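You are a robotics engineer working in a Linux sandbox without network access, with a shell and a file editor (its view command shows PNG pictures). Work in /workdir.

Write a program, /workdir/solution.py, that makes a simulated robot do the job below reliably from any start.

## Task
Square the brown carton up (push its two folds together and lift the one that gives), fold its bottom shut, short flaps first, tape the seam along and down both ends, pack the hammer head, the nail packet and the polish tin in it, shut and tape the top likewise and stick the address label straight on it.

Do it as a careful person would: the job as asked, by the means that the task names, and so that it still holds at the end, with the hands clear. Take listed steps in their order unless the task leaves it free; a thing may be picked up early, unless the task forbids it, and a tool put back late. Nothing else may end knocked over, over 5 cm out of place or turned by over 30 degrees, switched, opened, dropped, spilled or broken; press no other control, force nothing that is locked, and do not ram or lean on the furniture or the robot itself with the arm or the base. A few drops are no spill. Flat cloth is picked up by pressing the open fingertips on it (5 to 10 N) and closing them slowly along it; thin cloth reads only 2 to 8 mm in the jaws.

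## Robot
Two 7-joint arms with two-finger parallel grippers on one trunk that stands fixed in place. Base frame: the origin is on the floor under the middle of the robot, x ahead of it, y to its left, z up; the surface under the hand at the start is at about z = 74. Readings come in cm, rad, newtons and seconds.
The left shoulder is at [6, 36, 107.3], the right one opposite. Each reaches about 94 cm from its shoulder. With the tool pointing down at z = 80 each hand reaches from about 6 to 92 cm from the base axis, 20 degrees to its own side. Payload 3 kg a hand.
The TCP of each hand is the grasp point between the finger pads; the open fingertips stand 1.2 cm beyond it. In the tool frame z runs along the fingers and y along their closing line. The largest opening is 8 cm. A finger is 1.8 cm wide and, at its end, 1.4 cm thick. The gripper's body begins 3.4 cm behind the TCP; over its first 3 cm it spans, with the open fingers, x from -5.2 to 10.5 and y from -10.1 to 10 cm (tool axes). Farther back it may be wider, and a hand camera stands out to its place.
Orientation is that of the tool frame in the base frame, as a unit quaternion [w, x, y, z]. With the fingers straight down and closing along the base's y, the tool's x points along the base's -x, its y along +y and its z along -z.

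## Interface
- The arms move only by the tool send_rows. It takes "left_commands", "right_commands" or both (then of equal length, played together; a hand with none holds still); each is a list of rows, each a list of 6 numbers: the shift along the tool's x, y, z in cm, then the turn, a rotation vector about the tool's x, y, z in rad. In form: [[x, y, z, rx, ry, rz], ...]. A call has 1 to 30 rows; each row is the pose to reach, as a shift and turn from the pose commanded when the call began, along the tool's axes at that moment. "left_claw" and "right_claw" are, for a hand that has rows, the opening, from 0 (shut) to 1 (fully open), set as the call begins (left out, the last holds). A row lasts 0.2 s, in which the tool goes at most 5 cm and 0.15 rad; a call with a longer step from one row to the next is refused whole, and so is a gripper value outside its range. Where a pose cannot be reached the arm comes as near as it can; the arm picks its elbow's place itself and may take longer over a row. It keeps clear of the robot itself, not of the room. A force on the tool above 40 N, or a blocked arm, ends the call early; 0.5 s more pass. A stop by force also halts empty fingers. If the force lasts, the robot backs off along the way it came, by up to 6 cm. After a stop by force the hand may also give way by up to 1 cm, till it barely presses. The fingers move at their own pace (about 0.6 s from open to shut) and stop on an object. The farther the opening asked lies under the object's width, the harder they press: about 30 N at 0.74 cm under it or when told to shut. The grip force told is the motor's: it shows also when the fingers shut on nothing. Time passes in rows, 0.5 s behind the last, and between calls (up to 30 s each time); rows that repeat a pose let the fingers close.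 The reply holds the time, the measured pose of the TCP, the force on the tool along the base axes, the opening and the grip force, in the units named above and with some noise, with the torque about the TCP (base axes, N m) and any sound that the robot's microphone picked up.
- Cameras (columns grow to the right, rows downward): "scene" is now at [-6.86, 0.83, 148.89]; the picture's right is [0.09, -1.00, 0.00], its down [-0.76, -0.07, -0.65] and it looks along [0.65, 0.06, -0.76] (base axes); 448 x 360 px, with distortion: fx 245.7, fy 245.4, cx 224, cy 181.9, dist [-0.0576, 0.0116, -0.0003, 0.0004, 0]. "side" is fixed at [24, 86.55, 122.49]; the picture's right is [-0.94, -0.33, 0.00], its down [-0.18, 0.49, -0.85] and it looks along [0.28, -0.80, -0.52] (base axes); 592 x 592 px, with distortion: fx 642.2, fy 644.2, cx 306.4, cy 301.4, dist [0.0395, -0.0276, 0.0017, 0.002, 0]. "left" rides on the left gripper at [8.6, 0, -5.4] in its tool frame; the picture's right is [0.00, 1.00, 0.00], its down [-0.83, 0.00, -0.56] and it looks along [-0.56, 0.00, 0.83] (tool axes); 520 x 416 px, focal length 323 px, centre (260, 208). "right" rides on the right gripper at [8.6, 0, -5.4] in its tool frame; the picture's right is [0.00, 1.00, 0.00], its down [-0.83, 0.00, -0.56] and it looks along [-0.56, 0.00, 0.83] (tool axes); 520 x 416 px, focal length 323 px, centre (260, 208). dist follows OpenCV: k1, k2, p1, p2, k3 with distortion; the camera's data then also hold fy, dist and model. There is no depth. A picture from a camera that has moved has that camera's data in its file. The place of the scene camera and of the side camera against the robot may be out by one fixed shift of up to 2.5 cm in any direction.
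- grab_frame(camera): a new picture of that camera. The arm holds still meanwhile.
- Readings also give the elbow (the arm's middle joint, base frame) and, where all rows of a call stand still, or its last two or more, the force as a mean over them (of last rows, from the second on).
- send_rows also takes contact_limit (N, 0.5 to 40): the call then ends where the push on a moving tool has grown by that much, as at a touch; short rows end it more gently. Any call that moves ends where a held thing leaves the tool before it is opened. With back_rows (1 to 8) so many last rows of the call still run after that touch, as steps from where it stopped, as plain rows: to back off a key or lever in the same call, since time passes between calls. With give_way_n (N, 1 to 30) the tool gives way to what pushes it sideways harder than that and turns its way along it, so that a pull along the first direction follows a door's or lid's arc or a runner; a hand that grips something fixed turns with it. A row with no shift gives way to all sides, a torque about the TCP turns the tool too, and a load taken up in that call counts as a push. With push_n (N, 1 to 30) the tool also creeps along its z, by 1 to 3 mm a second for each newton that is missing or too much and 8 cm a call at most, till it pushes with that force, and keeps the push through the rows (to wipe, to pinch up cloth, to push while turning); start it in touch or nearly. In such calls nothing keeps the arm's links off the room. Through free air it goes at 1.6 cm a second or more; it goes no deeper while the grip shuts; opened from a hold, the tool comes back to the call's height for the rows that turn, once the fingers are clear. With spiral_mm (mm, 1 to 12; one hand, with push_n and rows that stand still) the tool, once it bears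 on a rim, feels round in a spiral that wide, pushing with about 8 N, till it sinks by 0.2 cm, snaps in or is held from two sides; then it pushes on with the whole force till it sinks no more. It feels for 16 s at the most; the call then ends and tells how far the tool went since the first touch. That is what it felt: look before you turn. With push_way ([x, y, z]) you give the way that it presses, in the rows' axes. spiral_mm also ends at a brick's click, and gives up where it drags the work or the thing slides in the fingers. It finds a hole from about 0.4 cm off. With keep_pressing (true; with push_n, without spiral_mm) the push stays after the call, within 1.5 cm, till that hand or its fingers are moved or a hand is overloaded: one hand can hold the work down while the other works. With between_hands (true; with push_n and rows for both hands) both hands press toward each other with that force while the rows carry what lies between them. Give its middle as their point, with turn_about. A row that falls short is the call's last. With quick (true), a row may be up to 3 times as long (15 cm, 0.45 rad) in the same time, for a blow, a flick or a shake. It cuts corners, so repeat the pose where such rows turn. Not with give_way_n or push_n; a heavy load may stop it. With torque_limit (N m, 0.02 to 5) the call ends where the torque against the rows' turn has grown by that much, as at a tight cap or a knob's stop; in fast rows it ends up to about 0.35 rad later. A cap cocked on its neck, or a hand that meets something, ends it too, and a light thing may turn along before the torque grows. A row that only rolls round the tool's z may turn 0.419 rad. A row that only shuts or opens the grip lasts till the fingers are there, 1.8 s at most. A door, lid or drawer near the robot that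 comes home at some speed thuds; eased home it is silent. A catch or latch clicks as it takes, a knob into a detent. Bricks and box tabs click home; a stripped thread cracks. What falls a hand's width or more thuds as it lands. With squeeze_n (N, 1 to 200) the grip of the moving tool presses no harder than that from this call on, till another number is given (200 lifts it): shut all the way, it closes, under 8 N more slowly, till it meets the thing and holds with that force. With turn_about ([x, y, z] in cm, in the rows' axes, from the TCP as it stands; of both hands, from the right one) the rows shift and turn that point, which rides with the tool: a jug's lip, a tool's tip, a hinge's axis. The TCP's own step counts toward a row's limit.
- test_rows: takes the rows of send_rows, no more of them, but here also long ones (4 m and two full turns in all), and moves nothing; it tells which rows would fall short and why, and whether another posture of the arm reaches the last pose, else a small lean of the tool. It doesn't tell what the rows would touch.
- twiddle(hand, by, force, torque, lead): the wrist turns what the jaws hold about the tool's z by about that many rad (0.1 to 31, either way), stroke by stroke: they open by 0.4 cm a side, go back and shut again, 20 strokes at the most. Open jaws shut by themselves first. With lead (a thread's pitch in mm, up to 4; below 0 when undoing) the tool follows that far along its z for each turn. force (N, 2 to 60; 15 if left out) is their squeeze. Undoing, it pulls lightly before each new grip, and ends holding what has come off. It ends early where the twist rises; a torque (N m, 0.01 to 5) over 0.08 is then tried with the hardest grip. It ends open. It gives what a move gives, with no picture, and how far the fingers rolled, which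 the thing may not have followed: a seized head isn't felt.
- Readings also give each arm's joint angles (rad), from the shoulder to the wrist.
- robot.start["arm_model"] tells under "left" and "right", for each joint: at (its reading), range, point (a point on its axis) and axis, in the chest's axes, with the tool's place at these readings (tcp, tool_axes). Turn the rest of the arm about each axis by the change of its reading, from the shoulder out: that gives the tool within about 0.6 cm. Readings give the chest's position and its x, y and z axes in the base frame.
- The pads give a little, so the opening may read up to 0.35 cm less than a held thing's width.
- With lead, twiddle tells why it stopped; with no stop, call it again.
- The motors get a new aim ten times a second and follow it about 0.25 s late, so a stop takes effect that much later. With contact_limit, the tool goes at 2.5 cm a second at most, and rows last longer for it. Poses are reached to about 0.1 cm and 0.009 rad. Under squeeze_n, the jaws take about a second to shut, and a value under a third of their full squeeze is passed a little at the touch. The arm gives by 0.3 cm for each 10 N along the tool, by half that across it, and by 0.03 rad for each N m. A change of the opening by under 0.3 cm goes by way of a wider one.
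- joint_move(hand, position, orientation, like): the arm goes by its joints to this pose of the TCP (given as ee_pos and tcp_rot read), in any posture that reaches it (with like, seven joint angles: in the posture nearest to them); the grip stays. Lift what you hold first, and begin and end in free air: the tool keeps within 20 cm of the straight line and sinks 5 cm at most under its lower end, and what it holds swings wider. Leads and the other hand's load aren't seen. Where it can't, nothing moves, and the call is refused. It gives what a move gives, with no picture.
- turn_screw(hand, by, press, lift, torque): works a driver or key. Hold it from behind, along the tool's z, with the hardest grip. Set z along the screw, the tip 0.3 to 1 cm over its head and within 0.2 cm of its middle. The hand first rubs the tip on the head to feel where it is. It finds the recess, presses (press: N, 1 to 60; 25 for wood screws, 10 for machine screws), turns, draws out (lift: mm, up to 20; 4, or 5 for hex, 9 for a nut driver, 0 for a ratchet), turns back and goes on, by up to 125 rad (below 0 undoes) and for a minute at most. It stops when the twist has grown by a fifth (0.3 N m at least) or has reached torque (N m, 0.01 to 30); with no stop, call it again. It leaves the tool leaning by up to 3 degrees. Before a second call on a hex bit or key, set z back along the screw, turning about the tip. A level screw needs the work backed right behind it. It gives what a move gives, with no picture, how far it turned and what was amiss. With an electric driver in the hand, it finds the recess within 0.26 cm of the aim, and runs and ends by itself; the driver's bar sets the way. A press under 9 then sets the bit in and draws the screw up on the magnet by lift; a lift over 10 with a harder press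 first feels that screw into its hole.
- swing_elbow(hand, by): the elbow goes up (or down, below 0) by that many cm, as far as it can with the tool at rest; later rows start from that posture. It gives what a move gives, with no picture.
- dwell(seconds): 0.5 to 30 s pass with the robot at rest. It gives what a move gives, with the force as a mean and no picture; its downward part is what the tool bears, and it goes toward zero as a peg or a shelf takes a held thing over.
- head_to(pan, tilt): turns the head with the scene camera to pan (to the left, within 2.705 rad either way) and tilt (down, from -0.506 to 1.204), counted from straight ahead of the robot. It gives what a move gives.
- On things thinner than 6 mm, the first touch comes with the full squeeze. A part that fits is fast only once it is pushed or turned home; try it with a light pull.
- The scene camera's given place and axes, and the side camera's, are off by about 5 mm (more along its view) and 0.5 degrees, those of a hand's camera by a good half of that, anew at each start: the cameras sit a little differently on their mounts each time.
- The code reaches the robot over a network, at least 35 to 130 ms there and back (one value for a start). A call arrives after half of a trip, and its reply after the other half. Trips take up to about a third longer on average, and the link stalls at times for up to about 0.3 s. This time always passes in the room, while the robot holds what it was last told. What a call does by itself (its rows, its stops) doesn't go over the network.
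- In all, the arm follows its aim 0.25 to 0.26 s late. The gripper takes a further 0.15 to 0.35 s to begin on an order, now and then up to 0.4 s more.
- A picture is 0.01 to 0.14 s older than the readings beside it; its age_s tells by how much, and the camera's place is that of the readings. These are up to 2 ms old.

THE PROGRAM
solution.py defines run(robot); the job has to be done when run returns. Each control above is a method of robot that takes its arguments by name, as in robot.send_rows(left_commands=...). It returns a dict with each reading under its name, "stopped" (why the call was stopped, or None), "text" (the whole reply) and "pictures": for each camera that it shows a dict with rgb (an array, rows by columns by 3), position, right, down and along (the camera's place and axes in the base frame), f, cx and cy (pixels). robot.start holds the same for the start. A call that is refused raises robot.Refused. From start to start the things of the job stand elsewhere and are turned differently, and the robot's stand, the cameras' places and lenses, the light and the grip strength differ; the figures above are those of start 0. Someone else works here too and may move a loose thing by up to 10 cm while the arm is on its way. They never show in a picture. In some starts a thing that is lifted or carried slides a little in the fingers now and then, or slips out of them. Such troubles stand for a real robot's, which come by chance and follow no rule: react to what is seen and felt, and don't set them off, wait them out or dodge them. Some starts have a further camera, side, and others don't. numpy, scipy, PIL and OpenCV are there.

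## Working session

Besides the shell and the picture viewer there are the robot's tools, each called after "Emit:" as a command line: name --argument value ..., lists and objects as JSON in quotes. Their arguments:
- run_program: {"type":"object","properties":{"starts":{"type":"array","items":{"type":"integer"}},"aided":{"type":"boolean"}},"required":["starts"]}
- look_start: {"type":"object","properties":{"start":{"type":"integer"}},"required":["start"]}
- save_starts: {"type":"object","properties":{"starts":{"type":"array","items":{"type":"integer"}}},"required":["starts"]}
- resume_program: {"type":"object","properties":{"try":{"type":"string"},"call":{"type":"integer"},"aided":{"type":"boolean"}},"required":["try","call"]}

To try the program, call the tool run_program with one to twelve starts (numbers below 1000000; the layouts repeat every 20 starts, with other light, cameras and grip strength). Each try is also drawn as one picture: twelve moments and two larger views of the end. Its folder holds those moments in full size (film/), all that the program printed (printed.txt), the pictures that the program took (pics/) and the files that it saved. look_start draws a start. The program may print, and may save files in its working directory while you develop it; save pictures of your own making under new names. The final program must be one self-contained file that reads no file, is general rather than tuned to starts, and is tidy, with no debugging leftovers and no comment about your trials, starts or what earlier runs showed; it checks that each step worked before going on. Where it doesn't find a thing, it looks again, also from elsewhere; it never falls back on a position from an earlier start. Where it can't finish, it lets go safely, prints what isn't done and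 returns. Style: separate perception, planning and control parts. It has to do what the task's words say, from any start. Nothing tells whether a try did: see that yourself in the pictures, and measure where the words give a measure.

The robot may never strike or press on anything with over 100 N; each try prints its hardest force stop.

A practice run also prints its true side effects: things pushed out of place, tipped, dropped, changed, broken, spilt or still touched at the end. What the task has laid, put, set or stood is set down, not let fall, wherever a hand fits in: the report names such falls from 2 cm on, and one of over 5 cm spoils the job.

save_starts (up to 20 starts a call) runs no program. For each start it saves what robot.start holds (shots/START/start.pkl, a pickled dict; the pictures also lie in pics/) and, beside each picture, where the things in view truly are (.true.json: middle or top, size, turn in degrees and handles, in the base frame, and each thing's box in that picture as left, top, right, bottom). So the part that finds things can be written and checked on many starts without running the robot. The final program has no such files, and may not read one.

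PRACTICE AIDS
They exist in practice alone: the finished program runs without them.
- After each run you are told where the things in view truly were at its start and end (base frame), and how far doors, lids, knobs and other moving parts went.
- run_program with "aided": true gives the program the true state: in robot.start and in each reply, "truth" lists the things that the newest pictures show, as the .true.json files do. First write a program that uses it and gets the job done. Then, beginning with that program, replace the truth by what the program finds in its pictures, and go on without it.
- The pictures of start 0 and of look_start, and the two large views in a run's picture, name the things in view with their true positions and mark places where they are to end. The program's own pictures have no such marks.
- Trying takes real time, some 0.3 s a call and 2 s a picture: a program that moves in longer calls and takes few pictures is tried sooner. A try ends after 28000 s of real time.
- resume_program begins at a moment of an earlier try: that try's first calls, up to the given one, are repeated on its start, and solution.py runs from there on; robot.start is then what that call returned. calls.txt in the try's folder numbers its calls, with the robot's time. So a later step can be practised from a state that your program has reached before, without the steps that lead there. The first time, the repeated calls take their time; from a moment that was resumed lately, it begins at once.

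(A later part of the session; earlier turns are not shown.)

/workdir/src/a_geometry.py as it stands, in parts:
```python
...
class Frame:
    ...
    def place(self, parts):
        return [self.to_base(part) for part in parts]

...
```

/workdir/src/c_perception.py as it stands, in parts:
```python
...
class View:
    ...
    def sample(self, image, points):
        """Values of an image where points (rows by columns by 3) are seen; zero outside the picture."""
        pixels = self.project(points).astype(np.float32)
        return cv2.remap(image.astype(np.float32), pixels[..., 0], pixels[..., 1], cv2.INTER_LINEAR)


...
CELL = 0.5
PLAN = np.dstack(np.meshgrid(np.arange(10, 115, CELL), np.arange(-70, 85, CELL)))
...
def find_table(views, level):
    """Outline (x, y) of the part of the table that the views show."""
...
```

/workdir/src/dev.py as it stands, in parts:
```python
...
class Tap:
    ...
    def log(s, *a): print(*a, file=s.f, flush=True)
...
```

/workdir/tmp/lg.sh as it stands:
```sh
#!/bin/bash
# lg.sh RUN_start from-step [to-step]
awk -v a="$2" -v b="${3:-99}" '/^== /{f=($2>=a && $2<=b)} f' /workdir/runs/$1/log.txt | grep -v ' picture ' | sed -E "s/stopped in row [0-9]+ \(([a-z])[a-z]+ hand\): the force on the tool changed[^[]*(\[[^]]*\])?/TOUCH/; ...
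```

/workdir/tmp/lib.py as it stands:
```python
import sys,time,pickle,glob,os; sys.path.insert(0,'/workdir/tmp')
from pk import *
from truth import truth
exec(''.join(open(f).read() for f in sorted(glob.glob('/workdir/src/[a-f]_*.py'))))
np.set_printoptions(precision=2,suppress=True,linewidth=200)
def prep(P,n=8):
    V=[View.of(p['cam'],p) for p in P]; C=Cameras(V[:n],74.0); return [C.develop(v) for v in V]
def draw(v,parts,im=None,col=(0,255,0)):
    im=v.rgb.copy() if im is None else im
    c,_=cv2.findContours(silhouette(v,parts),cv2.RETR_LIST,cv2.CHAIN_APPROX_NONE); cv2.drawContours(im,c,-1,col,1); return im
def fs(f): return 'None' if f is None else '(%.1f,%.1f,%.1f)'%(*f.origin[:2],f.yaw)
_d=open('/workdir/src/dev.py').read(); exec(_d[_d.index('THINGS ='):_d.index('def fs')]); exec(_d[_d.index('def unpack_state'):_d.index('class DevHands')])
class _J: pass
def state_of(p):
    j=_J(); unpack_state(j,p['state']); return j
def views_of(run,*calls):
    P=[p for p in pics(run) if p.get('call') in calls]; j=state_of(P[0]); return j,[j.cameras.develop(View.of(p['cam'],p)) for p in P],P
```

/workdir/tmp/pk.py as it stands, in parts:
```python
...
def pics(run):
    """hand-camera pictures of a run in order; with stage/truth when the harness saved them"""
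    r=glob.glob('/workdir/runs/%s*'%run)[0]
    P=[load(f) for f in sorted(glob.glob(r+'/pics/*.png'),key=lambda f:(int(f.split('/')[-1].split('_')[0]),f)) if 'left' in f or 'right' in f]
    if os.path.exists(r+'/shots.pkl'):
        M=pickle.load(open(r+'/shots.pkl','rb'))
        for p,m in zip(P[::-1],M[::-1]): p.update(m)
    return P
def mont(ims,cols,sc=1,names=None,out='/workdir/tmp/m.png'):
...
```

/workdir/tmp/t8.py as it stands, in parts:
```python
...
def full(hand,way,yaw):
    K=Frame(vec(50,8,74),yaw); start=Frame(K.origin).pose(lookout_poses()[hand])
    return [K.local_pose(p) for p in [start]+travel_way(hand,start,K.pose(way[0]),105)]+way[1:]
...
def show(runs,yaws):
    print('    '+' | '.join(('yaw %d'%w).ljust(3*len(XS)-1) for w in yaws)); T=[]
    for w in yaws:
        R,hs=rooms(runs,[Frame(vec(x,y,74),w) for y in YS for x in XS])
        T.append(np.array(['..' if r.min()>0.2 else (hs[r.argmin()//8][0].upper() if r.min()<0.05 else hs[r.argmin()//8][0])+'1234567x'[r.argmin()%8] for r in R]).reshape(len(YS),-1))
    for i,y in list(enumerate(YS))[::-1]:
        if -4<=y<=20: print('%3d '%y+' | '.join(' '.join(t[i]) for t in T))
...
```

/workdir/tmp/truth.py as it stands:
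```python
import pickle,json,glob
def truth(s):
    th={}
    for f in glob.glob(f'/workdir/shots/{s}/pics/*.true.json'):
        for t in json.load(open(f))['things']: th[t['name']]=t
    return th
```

```bash
cd /workdir; W=230 tmp/lg.sh 074_start152 6 | head -150
```

```text
== 6 shut and tape the bottom site (46.0,8.0,7.5)
112 s6 L[1.9 12. 25.1] F[0.3 0.3 -0.5] T0.02 w1.04 R[ 7.4 -12.3 24.9] F[-0.1 0.1 -0.3] T0.03 w1.07 
113 s6 L[2.1 10.9 22. ] F[0.7 0.3 0.1] T0.03 w1.04 R[ 7.5 -11. 21.8] F[0.9 0.4 0.4] T0.05 w1.07 
114 s6 c L[2.1 3.3 19.2] F[0.1 -0.9 8.3] T0.08 w1.04 R[7.6 -3.6 19.5] F[3.7 0.8 7.8] T0.08 w0.94 
115 s6 L[2.1 3.4 18. ] F[-1.4 -2.7 6.2] T0.06 w1.04 R[7.5 -3.6 18.3] F[0.8 3.5 5.9] T0.10 w1.03 
116 s6 dwel L[2.1 3.4 18. ] F[-0.1 -3.2 6.6] T0.04 w1.04 R[7.5 -3.6 18.3] F[2.5 3.6 5.9] T0.12 w1.03 
117 s6 p L[2.1 3.4 18. ] F[-0.8 -2.9 6.2] T0.05 w1.04 R[7.5 -3.6 17.8] F[-0.8 2.8 13.5] T0.08 w1.04 
118 s6 L[1.9 10.2 24.9] F[0.4 -0.2 0.1] T0.02 w1.04 R[7.5 -3.7 17.8] F[-1.3 0.5 11.4] T0.09 w1.04 
119 s6 L[-7. 5.5 25.3] F[-0.3 0.4 0.1] T0.05 w6.36 R[7.6 -3.7 17.8] F[-2.3 -0.8 12.3] T0.08 w1.06 
 near: hands 1.8 fixed 11.5
120 s6 L[-6.9 -0.1 18.3] F[-0.8 -2.4 5.5] T0.17 w6.36 R[7.5 -3.7 17.8] F[-1.6 1.2 13.3] T0.09 w1.06 
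 near: hands 1.9 fixed 11.5
121 s6 p L[-6.9 -0.2 17.6] F[-3. -0.9 15.5] T0.25 w6.32 R[7.5 -3.6 17.8] F[-0. 1.8 12.2] T0.06 w1.06 
 near: hands 2.6 fixed 10.7
122 s6 L[-6.9 -0.2 17.6] F[-3.8 0.4 16.4] T0.27 w6.32 R[10.6 -11.8 25.2] F[0.3 0.1 -0.7] T0.04 w1.06 
123 s6 L[-6.9 -0.2 17.6] F[-3.8 -0.7 16.5] T0.25 w6.32 R[ 9.1 -16.9 32.8] F[-0.1 0.5 0.6] T0.04 w7.96 
 carton (45.7,7.7,7.4) [90 90 90] true (45.6,8.0,4.8) bbf=90 btf=1 bw=93 fbf=90 ftf=1 lbf=96 ltf=0 lw=87 rbf=96 rtf=0 rw=87
125 s6 L[-6.9 1.2 17.6] F[-3.5 0.5 16.7] T0.23 w6.33 R[-4.3 -43.9 19. ] F[-0.3 0.4 0.5] T0.03 w7.96 
 found tape gun (50.8,-33.9,10.5) [([50.8, -34.0], 10.0, 0)]
127 s6 L[-6.9 1.2 17.6] F[-2.7 -1.5 16.3] T0.25 w6.33 R[-4.3 -43.8 6.6] F[0.3 0.9 0.2] T0.03 w4.57 
128 s6 c L[-6.9 1.2 17.6] F[-2.9 0.1 16.2] T0.29 w6.33 R[-4.2 -43.9 2.1] F[0.2 -0.5 0.5] T0.02 w4.57 
129 s6 L[-6.9 1.2 17.6] F[-2. 0.2 16.5] T0.27 w6.34 R[-4.3 -43.9 2.1] F[0. 1.1 0.3] T0.19 w2.21 
130 s6 L[-6.9 1.2 17.6] F[-3.5 -0.3 16.7] T0.27 w6.34 R[-6.2 -31.3 29.3] F[0.2 -0.3 -4.9] T0.29 w2.21 
131 s6 swin L[-6.9 1.2 17.6] F[-2.5 0.4 17.1] T0.24 w6.34 R[-6.2 -31.3 29.4] F[0.8 -0. -3.7] T0.28 w2.21 ['right hand out of reach, approached as far as the arm can: row 1']
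132 s6 L[-6.9 1.2 17.6] F[-2.5 0.5 17.7] T0.27 w6.34 R[16. 0.7 30.3] F[-0.1 -0.8 -3.5] T0.09 w2.21 
133 s6 L[-6.9 1.2 17.6] F[-2.6 -0.7 16.7] T0.21 w6.34 R[16. 0.7 30.2] F[-0.8 0.3 -4. ] T0.08 w2.21 
134 s6 c L[-6.9 1.2 17.6] F[-2.6 -0.3 17. ] T0.25 w6.34 R[14.5 0.6 30.2] F[1.4 -1.1 -3.4] T0.11 w2.21 TOUCH
135 s6 L[-6.9 1.2 17.6] F[-2.9 -0.5 17.5] T0.26 w6.34 R[14.1 0.7 30.1] F[3.8 -0.6 -3. ] T0.59 w2.23 
136 s6 L[-6.9 1.2 17.6] F[-3.2 0.9 16.5] T0.25 w6.34 R[13.9 0.7 30.1] F[4. -0.4 -4. ] T0.59 w2.23 
137 s6 L[-6.9 1.2 17.6] F[-2.6 0.6 17.6] T0.27 w6.34 R[13.9 0.7 30.1] F[4.3 -0.5 -3.3] T0.58 w2.24 
138 s6 L[-6.9 1.2 17.6] F[-2.8 0.8 16.6] T0.26 w6.34 R[13.9 0.7 30.2] F[3.7 0.8 -5.4] T0.66 w2.46 ['rip']
139 s6 L[-6.9 1.2 17.6] F[-3.2 -0.5 16.9] T0.25 w6.34 R[13.9 0.7 30.3] F[4.5 -0.7 -4.1] T0.65 w2.66 
140 s6 L[-6.9 1.2 17.6] F[-3. 0.4 16.3] T0.24 w6.34 R[13.9 0.7 30.4] F[4.5 0.1 -3.9] T0.83 w2.82 
141 s6 L[-6.9 1.2 17.6] F[-2.5 1. 17.1] T0.24 w6.34 R[13.9 0.7 31.6] F[5.2 0. -4. ] T0.81 w2.83 ['rip']
142 s6 L[-6.9 1.2 17.6] F[-3.3 -1.1 16.9] T0.26 w6.34 R[13.9 0.7 32.9] F[4.9 -0.2 -4.2] T0.78 w2.83 
143 s6 L[-6.9 1.2 17.6] F[-3.2 0.8 16.8] T0.24 w6.34 R[13.9 0.7 34.2] F[3.5 -0.2 -3. ] T0.71 w2.83 ['rip']
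144 s6 L[-6.9 1.2 17.6] F[-3.3 -0.4 16.6] T0.25 w6.34 R[13.9 0.7 34.3] F[5. -0. -4.2] T0.87 w3.05 
145 s6 L[-6.9 1.2 17.6] F[-2.6 0.1 16.9] T0.25 w6.34 R[13.8 0.7 34.7] F[1.2 0.6 -4.3] T0.21 w2.29 
146 s6 L[-6.8 1.2 17.6] F[-2.4 0. 16.9] T0.27 w6.34 R[11.9 0.7 37.3] F[0.2 0.5 -4. ] T0.12 w2.20 ['rip']
147 s6 L[-6.8 1.2 17.6] F[-2.5 -0.5 17.3] T0.23 w6.34 R[11.4 0.8 37. ] F[0.2 -0. -2.5] T0.13 w2.20 
148 s6 p L[-6.8 1.2 17.6] F[-2.3 -0.9 15.7] T0.23 w6.35 R[11.4 0.8 36.8] F[-0.2 0.2 2.7] T0.14 w2.20 
149 s6 p L[-6.8 1.2 17.6] F[-2.6 0.9 16.1] T0.21 w6.35 R[9.3 0.8 36.8] F[0.7 -0.2 3.5] T0.13 w2.20 ['rip']
 near: hands 1.5 fixed 17.8
150 s6 p L[-6.8 1.2 17.6] F[-2.4 0.4 17.1] T0.24 w6.35 R[6.7 0.7 36.8] F[-0. -1.1 2.3] T0.08 w2.20 ['rip']
 near: hands 1.2 fixed 8.5
151 s6 L[0.1 6.1 17.9] F[0.1 0.5 -0.4] T0.04 w6.39 R[6.8 0.7 36.8] F[-0.4 -0.3 3.2] T0.21 w2.20 
152 s6 p L[0.1 6.1 17.7] F[-4.1 -0.8 18.6] T0.16 w6.39 R[6.7 0.7 36.8] F[0. -0.5 2.8] T0.14 w2.20 
153 s6 p L[0.1 6.1 17.7] F[-3.5 0.4 17.3] T0.15 w6.39 R[-6.3 0.8 36.6] F[1. -0.1 3.8] T0.26 w2.20 ['rip, rip, rip, rip, rip']
154 s6 p L[0.1 6.1 17.7] F[-2.8 -0.4 17.9] T0.14 w6.40 R[-20.6 0.8 32.8] F[0.6 -0.3 2. ] T0.37 w2.23 ['rip, rip, rip']
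155 s6 p L[0.1 6.1 17.7] F[-3.3 0.3 17.9] T0.12 w6.40 R[-21.1 0.7 32.5] F[-0.6 0.8 3.3] T0.53 w2.23 ['rip']
156 s6 L[0.1 6.1 17.7] F[-3.6 -0.3 17.4] T0.16 w6.40 R[-29. 0.7 25.3] F[0.5 -0.6 -4.5] T0.32 w2.21 LIM[0.8 -0.4 0.4 3. 2.9 1.1 -0.9] 
157 s6 L[0.1 6.1 17.7] F[-3.6 0.3 18.2] T0.13 w6.38 R[-29. 0.7 25.3] F[-0.3 0.7 -4.2] T0.30 w2.21 LIM[0.8 -0.4 0.4 3. 2.9 1.1 -0.9] 
158 s6 c L[0.1 6.1 17.7] F[-2.6 0.4 16.5] T0.14 w6.38 R[-27.9 0.8 25.2] F[-0.1 0.3 -4. ] T0.31 w2.25 LIM[0.8 -0.4 0.4 3. 2.8 1.1 -0.9] TOUCH
159 s6 L[0.1 6.1 17.7] F[-2.1 -0.2 17.9] T0.13 w6.38 R[-27.7 0.7 25.2] F[-2.3 1.2 -4.3] T0.56 w2.25 LIM[0.8 -0.3 0.4 3. 2.8 1.1 -0.9] 
160 s6 L[0.1 6.1 17.7] F[-2.2 0.8 17.4] T0.13 w6.38 R[-27.5 0.7 25.1] F[-2.7 0.2 -4.3] T0.61 w2.29 LIM[0.8 -0.3 0.4 3. 2.8 1.1 -0.9] 
161 s6 L[0.1 6.1 17.7] F[-1.1 -0.3 17.5] T0.15 w6.38 R[-27.4 0.7 25.2] F[-3.3 -0.2 -3.6] T0.63 w2.30 LIM[0.8 -0.3 0.4 3. 2.8 1.1 -0.9] 
162 s6 L[0.1 6.1 17.7] F[-1.9 -0.6 18. ] T0.12 w6.38 R[-27.4 0.7 25.2] F[-2.6 0.4 -3.7] T0.61 w2.30 LIM[0.8 -0.3 0.4 3. 2.8 1.1 -0.9] 
163 s6 L[0.1 6.1 17.7] F[-2.4 0.5 17.2] T0.14 w6.38 R[-27.3 0.7 25.2] F[-2.6 0. -4.4] T0.63 w2.31 LIM[0.8 -0.3 0.4 3. 2.8 1.1 -0.9] 
164 s6 L[0.2 6.1 17.7] F[-1.9 0.3 17.9] T0.18 w6.38 R[-27.1 0.7 25.2] F[-2.9 0.1 -4.4] T0.63 w2.32 LIM[0.8 -0.3 0.4 3. 2.8 1.1 -0.9] 
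 TROUBLE the roller does not bear on the wall ['shut_and_tape', 'run_gun', 'tape_near_end', 'roll_along_wall', 'check']
165 s6 L[0.2 6.1 17.7] F[-2.1 0.1 16.8] T0.13 w6.38 R[-28.9 0.9 38.5] F[0.1 -0.1 -3.7] T0.32 w2.32 ['snap']
166 s6 L[0.1 6.1 17.7] F[-6.2 1.5 20. ] T0.09 w6.35 R[-6. -31.4 13.2] F[1.1 -0.3 -1.1] T0.02 w0.00 stopped in row 15 (right hand): the held thing left the tool; the commanded pose is now the measured one ['thud', 'stopped in row 1
 TROUBLE a move was stopped (stopped in row 15 (right hand): the held thing left the tool; the commanded pose is now the measured one) ['<lambda>', 'recover', 'let_go', 'free_hand', 'put_back', 'go', 'move', 'move']
167 s6 L[0.1 9.6 19.2] F[-0.8 -0.1 -0.2] T0.01 w6.36 R[-6.8 -31.4 17.1] F[-0.1 -0.8 -0.4] T0.06 w0.00 
168 s6 L[-2.4 16.1 32.9] F[0.6 1.8 0. ] T0.01 w7.99 R[ 7.7 -16.7 32.8] F[0.8 -0.2 0.5] T0.03 w8.00 
 carton (45.8,8.6,7.9) [90 90 90] true (45.6,8.7,5.6) bbf=90 btf=2 bw=93 fbf=90 ftf=1 lbf=96 ltf=0 lw=87 rbf=96 rtf=0 rw=87
171 s6 L[3.5 23.2 36.6] F[-0.3 -0.2 0.8] T0.02 w7.99 R[-3.6 -28.4 36.7] F[0.5 -1. 1. ] T0.02 w8.00 
174 s6 L[10.7 18. 37.7] F[-0.1 -0.5 -0.4] T0.00 w7.99 R[ 4.7 -25.5 37.6] F[0.6 0.8 0.3] T0.06 w8.00 
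177 s6 L[6. 19.5 36.9] F[-0. -0.3 -0.7] T0.05 w7.99 R[-0.3 -25.7 36.9] F[0.9 -0.1 0. ] T0.02 w8.00 
180 s6 L[20.6 15.3 38.3] F[0.6 -0.2 0. ] T0.01 w7.99 R[14.9 -25.5 38.3] F[1.3 0.3 0.4] T0.03 w8.00 
 GUN (0, '(50.3,-18.3,24.0)') [39290, 89, 16887, 398, 18989, 5521, 25173, 5548] [1.7, 1.44] true [50.3, -18.3, 76.9] 24.0 0
183 s6 L[2. 12.1 25.1] F[0.1 0.1 -0.4] T0.04 w1.00 R[ 7.6 -12.4 25. ] F[0.6 0.9 0. ] T0.01 w1.06 
184 s6 L[2.1 10.9 21.9] F[0. -0.5 0.2] T0.02 w1.00 R[ 7.5 -11. 21.7] F[-0.1 0.2 0.1] T0.01 w1.06 
185 s6 c L[2. 3.3 19.1] F[0.6 -0.3 0.6] T0.02 w1.00 R[7.5 -3.6 19. ] F[0.5 -0.9 0.5] T0.01 w1.06 
186 s6 L[2. 3.6 17.9] F[0.2 0.6 -0.6] T0.03 w1.00 R[7.4 -3.8 17.9] F[0.8 0.3 -0.5] T0.01 w1.06 
187 s6 dwel L[2. 3.6 17.9] F[0.5 0.1 -1. ] T0.05 w1.00 R[7.4 -3.8 17.9] F[0.7 -0.7 1.2] T0.02 w1.06 
188 s6 p R[7.5 -3.8 17.8] F[-2.1 0.2 12.8] T0.06 w1.06 
189 s6 L[2. 10.2 25. ] F[-0.4 -0. -0.1] T0.02 w1.00 R[7.5 -3.8 17.8] F[-2. -0.4 13.3] T0.10 w1.06 
190 s6 L[-7. 5.5 25.3] F[-0.6 0.1 -0.1] T0.04 w6.44 R[7.5 -3.8 17.8] F[-1.5 -0.3 12.5] T0.07 w1.06 
 near: hands 1.8 fixed 11.7
191 s6 L[-7. -0. 18.] F[-0.3 -1. 0.2] T0.03 w6.44 R[7.5 -3.8 17.8] F[-2.2 -1. 12.2] T0.09 w1.06 
 near: hands 1.8 fixed 11.7
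192 s6 p L[-7. -0.2 17.6] F[-2.8 2.6 18.5] T0.24 w6.44 R[7.5 -3.9 17.8] F[-1.9 -2.5 11.6] T0.08 w1.06 
 near: hands 2.5 fixed 10.1
193 s6 L[-7. -0.2 17.6] F[-4.1 -0. 18.2] T0.28 w6.44 R[10.5 -11.6 25.3] F[-0. -0.3 -0.6] T0.04 w1.06 
194 s6 L[-7. -0.2 17.6] F[-4.5 1. 16.9] T0.21 w6.44 R[ 7.4 -17.8 32.7] F[0.5 -0.6 -0.5] T0.04 w8.01 
 carton (45.8,8.5,8.2) [90 90 90] true (45.6,8.5,5.6) bbf=90 btf=1 bw=93 fbf=90 ftf=1 lbf=96 ltf=0 lw=87 rbf=96 rtf=0 rw=87
196 s6 L[-7. -0. 17.6] F[-1.8 -0.3 17. ] T0.22 w6.44 R[-2.7 -29.9 19.1] F[0.1 -0. 0.7] T0.04 w8.01 
 found tape gun (50.3,-18.2,23.8) [([50.3, -18.3], 24.0, 0)]
198 s6 L[-7. -0. 17.6] F[-1.1 -1.6 17.1] T0.19 w6.44 R[-2.8 -29.8 6.6] F[-0.6 0.5 -0.2] T0.02 w4.62 
199 s6 c L[-7. -0. 17.6] F[-1.6 0.4 17.2] T0.17 w6.44 R[-2.7 -29.8 2.1] F[0.3 0.2 0.8] T0.03 w4.62 
200 s6 L[-7. -0. 17.6] F[-1. -0.4 16.9] T0.22 w6.44 R[-2.6 -29.8 2.1] F[-2.6 -0.1 3. ] T0.08 w2.19 
201 s6 L[-6.9 -0. 17.6] F[-0.5 -0.9 16.2] T0.17 w6.44 R[-6.6 -32. 29.3] F[0.7 0.7 -4.4] T0.29 w2.19 
202 s6 swin L[-6.9 -0. 17.6] F[-0.6 -0.1 17.8] T0.20 w6.44 R[-6.6 -32. 29.3] F[0.3 -0.1 -4.4] T0.30 w2.19 ['right hand out of reach, approached as far as the arm can: row 1']
203 s6 L[-6.9 -0. 17.6] F[-0.9 0. 16.8] T0.19 w6.43 R[16.2 0.7 30. ] F[-0.4 -0.6 -5.2] T0.14 w2.19 
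204 s6 L[-6.9 -0. 17.6] F[-0.8 -0.4 18. ] T0.23 w6.43 R[16.1 0.7 30. ] F[-1.1 0.6 -3.9] T0.13 w2.19 
205 s6 c L[-6.9 -0. 17.6] F[-1.3 -0.2 18.3] T0.18 w6.43 R[14.6 0.6 30.2] F[1.5 0.1 -4.9] T0.21 w2.19 TOUCH
206 s6 L[-6.9 -0. 17.6] F[-1.8 0.3 17.2] T0.21 w6.43 R[14. 0.8 30. ] F[3.6 -0.9 -5.5] T0.56 w2.23 
207 s6 L[-6.9 -0. 17.6] F[-1.8 0.1 16.8] T0.23 w6.43 R[13.8 0.8 29.9] F[2.8 0.1 -3.9] T0.56 w2.25 
208 s6 L[-6.9 -0. 17.6] F[-2. 0.7 16.9] T0.20 w6.43 R[13.7 0.8 29.9] F[3.6 -0.3 -4.8] T0.57 w2.28 
209 s6 L[-6.9 -0. 17.6] F[-1.8 0.5 17.3] T0.20 w6.43 R[13.8 0.8 30. ] F[4.4 0.5 -3.1] T0.64 w2.47 ['rip']
210 s6 L[-6.9 -0. 17.6] F[-1.2 -0.1 17.5] T0.22 w6.43 R[13.7 0.8 30.1] F[4.1 0.2 -3.6] T0.70 w2.63 
211 s6 L[-6.9 -0. 17.6] F[-1.6 0.3 17.8] T0.24 w6.43 R[13.7 0.7 31.3] F[3.9 -0.9 -4.5] T0.67 w2.63 ['rip']
212 s6 L[-6.9 -0. 17.6] F[-1.4 -0.1 17.4] T0.21 w6.43 R[13.8 0.7 31.5] F[4.1 -0.4 -3.7] T0.70 w2.76 
213 s6 L[-6.9 -0. 17.6] F[-1.9 1. 17.6] T0.23 w6.43 R[13.8 0.7 32.7] F[3.6 -1.2 -5.4] T0.68 w2.76 
214 s6 L[-7. -0. 17.6] F[-0.7 0.5 17. ] T0.20 w6.43 R[13.8 0.8 32.9] F[4.5 -0.1 -4.2] T0.92 w2.95 
215 s6 L[-7. -0. 17.6] F[-2.1 0.5 17.6] T0.26 w6.43 R[13.7 0.7 34.1] F[5.6 -0.7 -4.9] T0.82 w2.96 ['rip']
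216 s6 L[-6.9 -0. 17.6] F[-2.2 -0.7 16.7] T0.23 w6.43 R[13.6 0.8 34.5] F[2. 0.1 -4.6] T0.26 w2.28 
217 s6 L[-6.9 -0. 17.6] F[-2. -0.3 16.7] T0.24 w6.43 R[11.7 0.9 37.1] F[0.3 -0.5 -5.4] T0.09 w2.18 
218 s6 L[-6.9 -0. 17.6] F[-1.5 -0.4 17.5] T0.25 w6.43 R[11.2 0.8 36.9] F[0.7 -0.1 -3.5] T0.13 w2.18 
219 s6 p L[-6.9 -0. 17.6] F[-0.5 0.6 17. ] T0.22 w6.43 R[11.2 0.9 36.7] F[0.9 0.3 3.1] T0.16 w2.18 ['rip']
220 s6 p L[-6.9 -0. 17.6] F[-1.4 0.2 17. ] T0.20 w6.43 R[9.3 0.9 36.7] F[1.1 0.7 2.9] T0.04 w2.18 ['rip']
 near: hands 1.2 fixed 17.7
221 s6 p L[-6.9 -0. 17.6] F[-0.9 0.3 16.6] T0.25 w6.43 R[6.7 0.8 36.7] F[0.8 0.8 0. ] T0.09 w2.18 ['rip']
 near: hands 1.1 fixed 8.5
222 s6 L[-0. 6.1 18.1] F[0.3 -0.6 0.3] T0.03 w6.44 R[6.7 0.8 36.7] F[1.1 -0.2 3.3] T0.17 w2.18 
223 s6 p L[0. 6.1 17.8] F[-3.7 1.3 15.9] T0.16 w6.43 R[6.7 0.8 36.7] F[0.4 -1. 3.4] T0.15 w2.18 
224 s6 p L[0. 6.1 17.8] F[-3.1 -0.1 17.4] T0.22 w6.45 R[-6.3 0.8 36.4] F[0.1 -0. 4.9] T0.22 w2.18 ['rip, rip, rip, rip, rip']
225 s6 p L[0. 6.1 17.8] F[-3.2 1.2 17.4] T0.14 w6.45 R[-20.3 0.8 32.7] F[0.9 -0.3 1.1] T0.57 w2.20 ['rip, rip, rip']
226 s6 p L[0. 6.1 17.8] F[-4.3 -0.1 18.1] T0.19 w6.45 R[-21.2 0.8 32.3] F[-0.6 -0.9 4.6] T0.58 w2.21 ['rip']
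227 s6 L[0. 6.2 17.8] F[-3.3 0.9 19.7] T0.19 w6.44 R[-29.1 0.8 25.3] F[-0.1 0.1 -4.9] T0.31 w2.18 LIM[0.7 -0.4 0.6 3. 2.9 1.1 -0.8] 
228 s6 L[0.1 6.1 17.8] F[-4. 0.3 19.3] T0.24 w6.44 R[-29.1 0.8 25.3] F[-0.2 -0.4 -4.1] T0.28 w2.18 LIM[0.7 -0.4 0.6 3. 2.9 1.1 -0.8] 
229 s6 c L[0.1 6.1 17.8] F[-4. 0.9 19.3] T0.17 w6.45 R[-27.9 0.8 25.2] F[0.4 0.4 -4.2] T0.29 w2.24 LIM[0.6 -0.4 0.6 3. 2.8 1.1 -0.8] TOUCH
230 s6 L[0.1 6.1 17.8] F[-1.2 0.1 17.5] T0.19 w6.45 R[-27.7 0.8 25.1] F[-2.6 0.5 -3.8] T0.60 w2.24 LIM[0.6 -0.4 0.6 3. 2.8 1.1 -0.8] 
231 s6 L[0.1 6.1 17.8] F[-0.7 -0.4 17.4] T0.17 w6.44 R[-27.6 0.7 25.1] F[-3.2 0.4 -4.1] T0.58 w2.24 LIM[0.6 -0.4 0.6 3. 2.8 1.1 -0.8] 
232 s6 L[0.1 6.1 17.8] F[0.4 -0.3 17.9] T0.16 w6.44 R[-27.5 0.8 25.1] F[-2.8 0.8 -3.6] T0.63 w2.29 LIM[0.6 -0.3 0.6 3. 2.8 1.1 -0.8] 
233 s6 L[0.1 6.1 17.8] F[-0.5 -0. 18.1] T0.17 w6.44 R[-27.4 0.8 25.1] F[-3.2 0.5 -3.2] T0.61 w2.27 LIM[0.6 -0.3 0.6 3. 2.8 1.1 -0.8] 
234 s6 L[0.1 6.1 17.8] F[-0.5 -0. 17.5] T0.19 w6.44 R[-27.3 0.7 25.1] F[-3.9 0.1 -4.2] T0.64 w2.33 LIM[0.6 -0.3 0.6 3. 2.8 1.1 -0.8] 
235 s6 L[0.1 6.1 17.8] F[-0.4 0.4 17.2] T0.16 w6.44 R[-27.2 0.8 25.1] F[-3. -0.4 -3.9] T0.63 w2.33 LIM[0.6 -0.3 0.6 3. 2.8 1.1 -0.8] 
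 TROUBLE the roller does not bear on the wall ['shut_and_tape', 'run_gun', 'tape_near_end', 'roll_along_wall', 'check']
```

```bash
cd /workdir; cat > tmp/w1.py <<'E'
import glob,re,sys
for r in sorted(glob.glob('runs/0[5-7]*')):
    try: L=open(r+'/log.txt').read().split('\n')
    except: continue
    out=[]
    for st in ('s6','s13'):
        far=[];near=[]
        for l in L:
            m=re.match(r'(\d+) %s .*R\[\s*(\S+)\s+(\S+)\s+(\S+?)\s*\] F\[\s*(\S+)\s+(\S+)\s+(\S+?)\s*\] T(\S+) w(\S+)'%st,l)
            if not m: continue
            c,x,y,z,fx,fy,fz,T,w=map(float,m.groups())
            if abs(y)<2.5 and 1.5<w<4.2 and z>14:
                if x>11 and fx>2: far.append((fx,T,w))
                if x<-24 and fx<-1.8: near.append((-fx,T,w))
        if far: out.append('%s far n%d T%.2f w%.2f'%(st,len(far),max(f[1] for f in far),max(f[2] for f in far))+(' near n%d F%.1f T%.2f w%.2f'%(len(near),max(f[0] for f in near),max(f[1] for f in near),max(f[2] for f in near)) if near else ''))
    if out and r>'runs/054': print(r[5:],' | '.join(out))
E
python tmp/w1.py | cut -c1-170
```

```text
054_start20 s6 far n5 T0.81 w2.27 near n11 F6.5 T0.78 w2.22 | s13 far n6 T0.82 w2.26 near n5 F5.7 T0.84 w2.21
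054_start21 s6 far n7 T1.03 w2.20 near n6 F5.8 T0.83 w2.20 | s13 far n9 T1.03 w2.20 near n9 F6.6 T0.91 w2.20
054_start22 s6 far n4 T0.90 w2.21 near n5 F5.6 T0.80 w2.20 | s13 far n4 T0.88 w2.21 near n6 F6.4 T0.86 w2.19
054_start24 s6 far n5 T0.87 w2.21 near n7 F5.6 T0.72 w2.20 | s13 far n5 T0.91 w2.25 near n6 F5.7 T0.83 w2.20
054_start26 s6 far n5 T0.93 w2.23 near n7 F6.0 T0.84 w2.19
054_start28 s6 far n27 T0.72 w2.36 near n30 F5.7 T0.76 w2.39
054_start29 s6 far n13 T0.79 w2.29 near n11 F5.6 T0.83 w2.22 | s13 far n8 T0.85 w2.29 near n5 F6.1 T0.84 w2.19
055_start23 s6 far n14 T1.10 w2.21 near n13 F6.0 T0.86 w2.21 | s13 far n5 T1.10 w2.23 near n8 F6.9 T0.87 w2.17
055_start25 s6 far n8 T1.12 w2.20 near n7 F5.9 T0.79 w2.19 | s13 far n5 T1.06 w2.21 near n5 F6.3 T0.87 w2.20
055_start30 s6 far n5 T0.95 w2.21 near n7 F6.0 T0.88 w2.22
055_start31 s6 far n15 T0.90 w2.25 near n21 F6.9 T0.82 w2.20
055_start33 s6 far n6 T0.74 w2.27 near n6 F5.3 T0.79 w2.23
055_start34 s6 far n5 T1.09 w2.19 near n6 F5.7 T0.86 w2.21 | s13 far n8 T1.11 w2.19 near n5 F6.1 T0.78 w2.18
055_start36 s6 far n14 T0.81 w2.32 near n10 F5.7 T0.80 w2.22 | s13 far n6 T0.79 w2.24 near n5 F5.5 T0.75 w2.22
055_start37 s6 far n4 T0.95 w2.22 near n6 F5.7 T0.79 w2.21 | s13 far n4 T0.93 w2.23 near n10 F7.5 T0.90 w2.23
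055_start39 s6 far n4 T0.90 w2.21 near n4 F5.2 T0.80 w2.19 | s13 far n5 T0.91 w2.21 near n7 F4.7 T0.75 w2.18
057_start30 s6 far n4 T0.94 w2.22 near n8 F7.0 T0.92 w2.19
057_start32 s6 far n5 T0.98 w2.22 near n5 F6.1 T0.90 w2.21
057_start38 s6 far n4 T0.95 w2.20 near n6 F6.0 T0.85 w2.19 | s13 far n5 T1.01 w2.22 near n7 F6.7 T0.88 w2.22
057_start48 s6 far n4 T0.92 w2.23 near n6 F6.5 T0.79 w2.20 | s13 far n5 T0.94 w2.21 near n6 F6.2 T0.80 w2.18
057_start52 s6 far n4 T1.04 w2.20 near n6 F5.8 T0.86 w2.21
057_start53 s6 far n6 T1.07 w2.22 near n6 F6.0 T0.78 w2.20
057_start55 s6 far n8 T0.79 w2.30 near n6 F5.2 T0.70 w2.22 | s13 far n5 T0.74 w2.24 near n7 F7.0 T0.82 w2.24
060_start80 s6 far n8 T0.69 w2.37
060_start81 s6 far n38 T0.64 w2.40
060_start95 s6 far n4 T0.97 w2.23 near n7 F5.3 T0.82 w2.19 | s13 far n5 T0.92 w2.21 near n8 F6.6 T0.90 w2.19
060_start96 s6 far n5 T1.01 w2.18 near n6 F5.7 T0.82 w2.18 | s13 far n4 T0.99 w2.21 near n4 F6.3 T0.95 w2.23
064_start80 s6 far n17 T0.99 w2.93
066_start80 s6 far n9 T0.82 w2.59 near n13 F4.9 T0.74 w2.30
067_start101 s6 far n16 T0.85 w2.24 near n20 F5.4 T0.87 w2.23
067_start102 s6 far n5 T0.97 w2.24 near n6 F5.7 T0.84 w2.21 | s13 far n4 T0.95 w2.24 near n7 F6.5 T0.87 w2.20
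067_start104 s6 far n12 T1.00 w2.23 near n21 F5.6 T0.82 w2.21
067_start109 s6 far n4 T0.91 w2.22 near n8 F5.9 T0.86 w2.20
067_start110 s6 far n5 T0.99 w2.23 near n8 F6.4 T0.86 w2.20 | s13 far n4 T0.94 w2.22 near n8 F5.7 T0.87 w2.20
067_start111 s6 far n10 T0.92 w2.89 near n11 F5.5 T0.81 w2.54
067_start112 s6 far n13 T0.97 w2.23 near n19 F5.5 T0.84 w2.21
067_start113 s6 far n16 T0.92 w2.23 near n19 F5.9 T0.80 w2.19
067_start114 s6 far n5 T0.81 w2.23 near n5 F6.1 T0.80 w2.23 | s13 far n5 T0.79 w2.24 near n9 F6.4 T0.81 w2.24
067_start115 s6 far n34 T0.85 w2.70 near n31 F5.3 T0.84 w2.50
067_start119 s6 far n19 T0.80 w2.26 near n22 F5.7 T0.81 w2.23
068_start113 s6 far n5 T0.95 w2.24 near n6 F5.5 T0.80 w2.23
074_start142 s6 far n6 T0.79 w2.25 near n10 F6.2 T0.79 w2.22 | s13 far n6 T0.80 w2.24 near n6 F6.1 T0.81 w2.20
074_start144 s6 far n4 T1.03 w2.19 near n6 F5.5 T0.92 w2.19 | s13 far n5 T1.12 w2.22 near n7 F5.6 T0.92 w2.19
074_start146 s6 far n4 T1.00 w2.21 near n6 F5.2 T0.81 w2.18 | s13 far n4 T0.96 w2.21 near n6 F5.6 T0.75 w2.19
074_start147 s6 far n4 T0.96 w2.20 near n6 F5.9 T0.86 w2.20 | s13 far n5 T1.09 w2.21 near n10 F6.1 T0.85 w2.16
074_start151 s6 far n4 T0.98 w2.23 near n6 F5.2 T0.83 w2.19 | s13 far n4 T0.90 w2.20 near n6 F6.1 T0.82 w2.21
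074_start152 s6 far n20 T0.92 w3.05 near n12 F3.9 T0.64 w2.33
074_start153 s6 far n4 T1.04 w2.17 near n7 F6.5 T0.83 w2.20 | s13 far n4 T1.07 w2.22 near n6 F6.1 T0.81 w2.18
074_start155 s6 far n4 T0.84 w2.22 near n6 F6.4 T0.79 w2.21 | s13 far n5 T0.84 w2.19 near n5 F6.7 T0.85 w2.24
074_start159 s6 far n8 T0.82 w2.39 near n6 F5.3 T0.79 w2.23 | s13 far n7 T0.74 w2.42 near n7 F5.9 T0.74 w2.24
```

```bash
cd /workdir; cat > tmp/v1.py <<'E'
from lib import *
P=[p for p in pics('074_start150') if 117<p.get('call',0)<143]
show(P,4,0.75)
E
cd tmp; python v1.py
```

```text
(no output)
```

View /workdir/tmp/m.png

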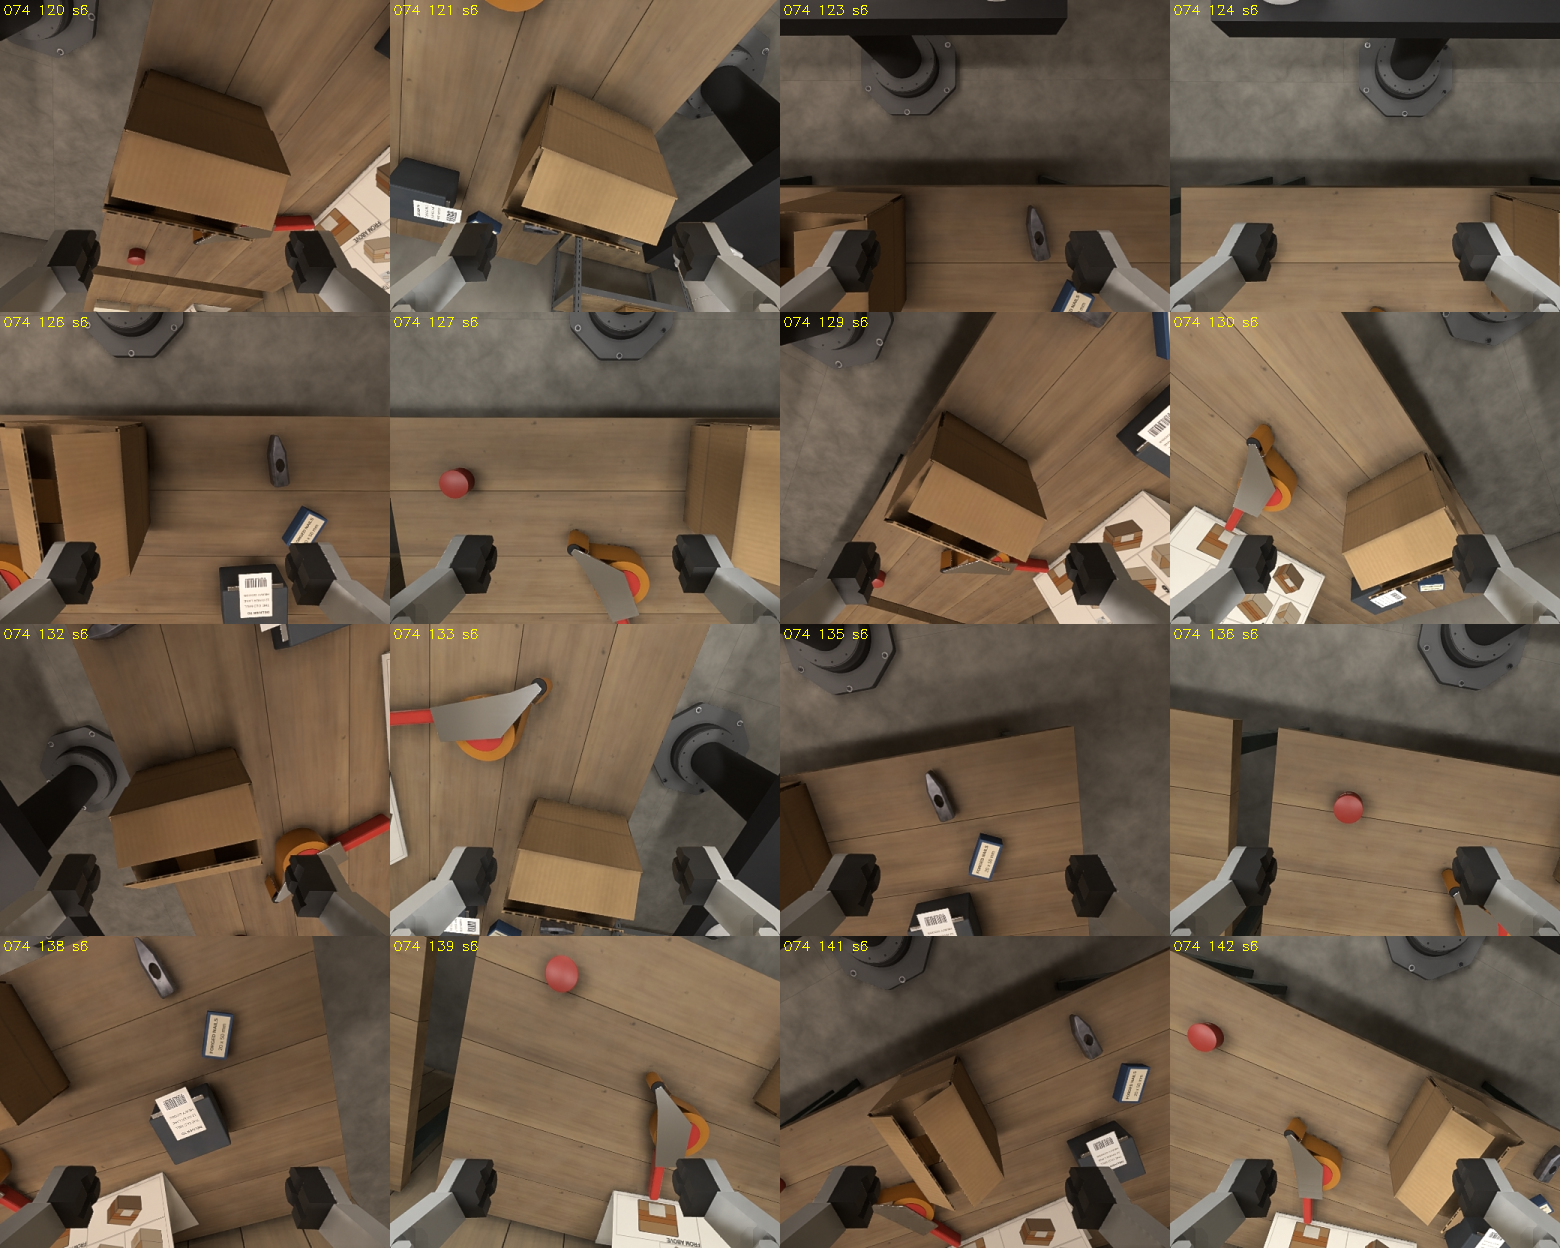

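```bash
cd /workdir; cat > tmp/v2.py <<'E'
from lib import *
j,V,P=views_of('074_start150',*range(123,143))
print(j.table[:,0].tolist(), {t.name:fs(f) for t,f in j.places.items()})
T2=find_table(V,74); print(T2[:,0].tolist())
pts=np.dstack([PLAN,np.full(PLAN.shape[:2],74.)])
ims=[]
for VV in (V[:8],V):
    num=sum(v.sample(v.rgb*v.valid[...,None],pts) for v in VV); den=sum(v.sample(v.valid,pts) for v in VV)
    im=(num/(den[...,None]+1e-3)).clip(0,255).astype(np.uint8); im=cv2.resize(im,None,fx=3,fy=3)
    for T,c in ((j.table,(0,255,0)),(T2,(255,255,0))): cv2.polylines(im,[((T[:,0]-PLAN[0,0])/CELL*3).astype(np.int32)],True,c)
    for t,f in j.places.items():
        for p in f.place(t.bulk): cv2.polylines(im,[cv2.convexHull(((p[:,:2]-PLAN[0,0])/CELL*3).astype(np.int32))],True,(255,0,255))
    ims.append(im)
mont(ims,2)
E
cd tmp; python v2.py
```

```text
[[114.0, -26.5], [111.0, 61.0], [110.5, 61.5], [106.5, 64.5], [101.0, 68.5], [100.0, 69.0], [66.0, 69.0], [48.0, 68.5], [48.0, -54.5], [81.5, -68.0], [84.5, -68.0], [87.5, -66.0], [92.5, -62.5], [113.5, -47.5], [114.0, -47.0]] {'leaflet': '(94.9,7.7,-0.4)', 'label feeder': '(83.8,39.3,4.6)', 'tape gun': '(72.4,-21.6,10.3)', 'polish tin': '(60.3,-40.4,1.0)', 'nail packet': '(69.8,49.4,154.2)', 'hammer head': '(55.3,42.9,-168.7)'}
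[[114.5, -22.0], [112.0, 61.0], [111.0, 62.0], [101.5, 69.0], [48.5, 69.0], [48.0, 68.5], [48.0, -54.5], [61.5, -55.0], [103.5, -55.0], [106.5, -53.0], [113.5, -48.0], [114.5, -47.0]]
```

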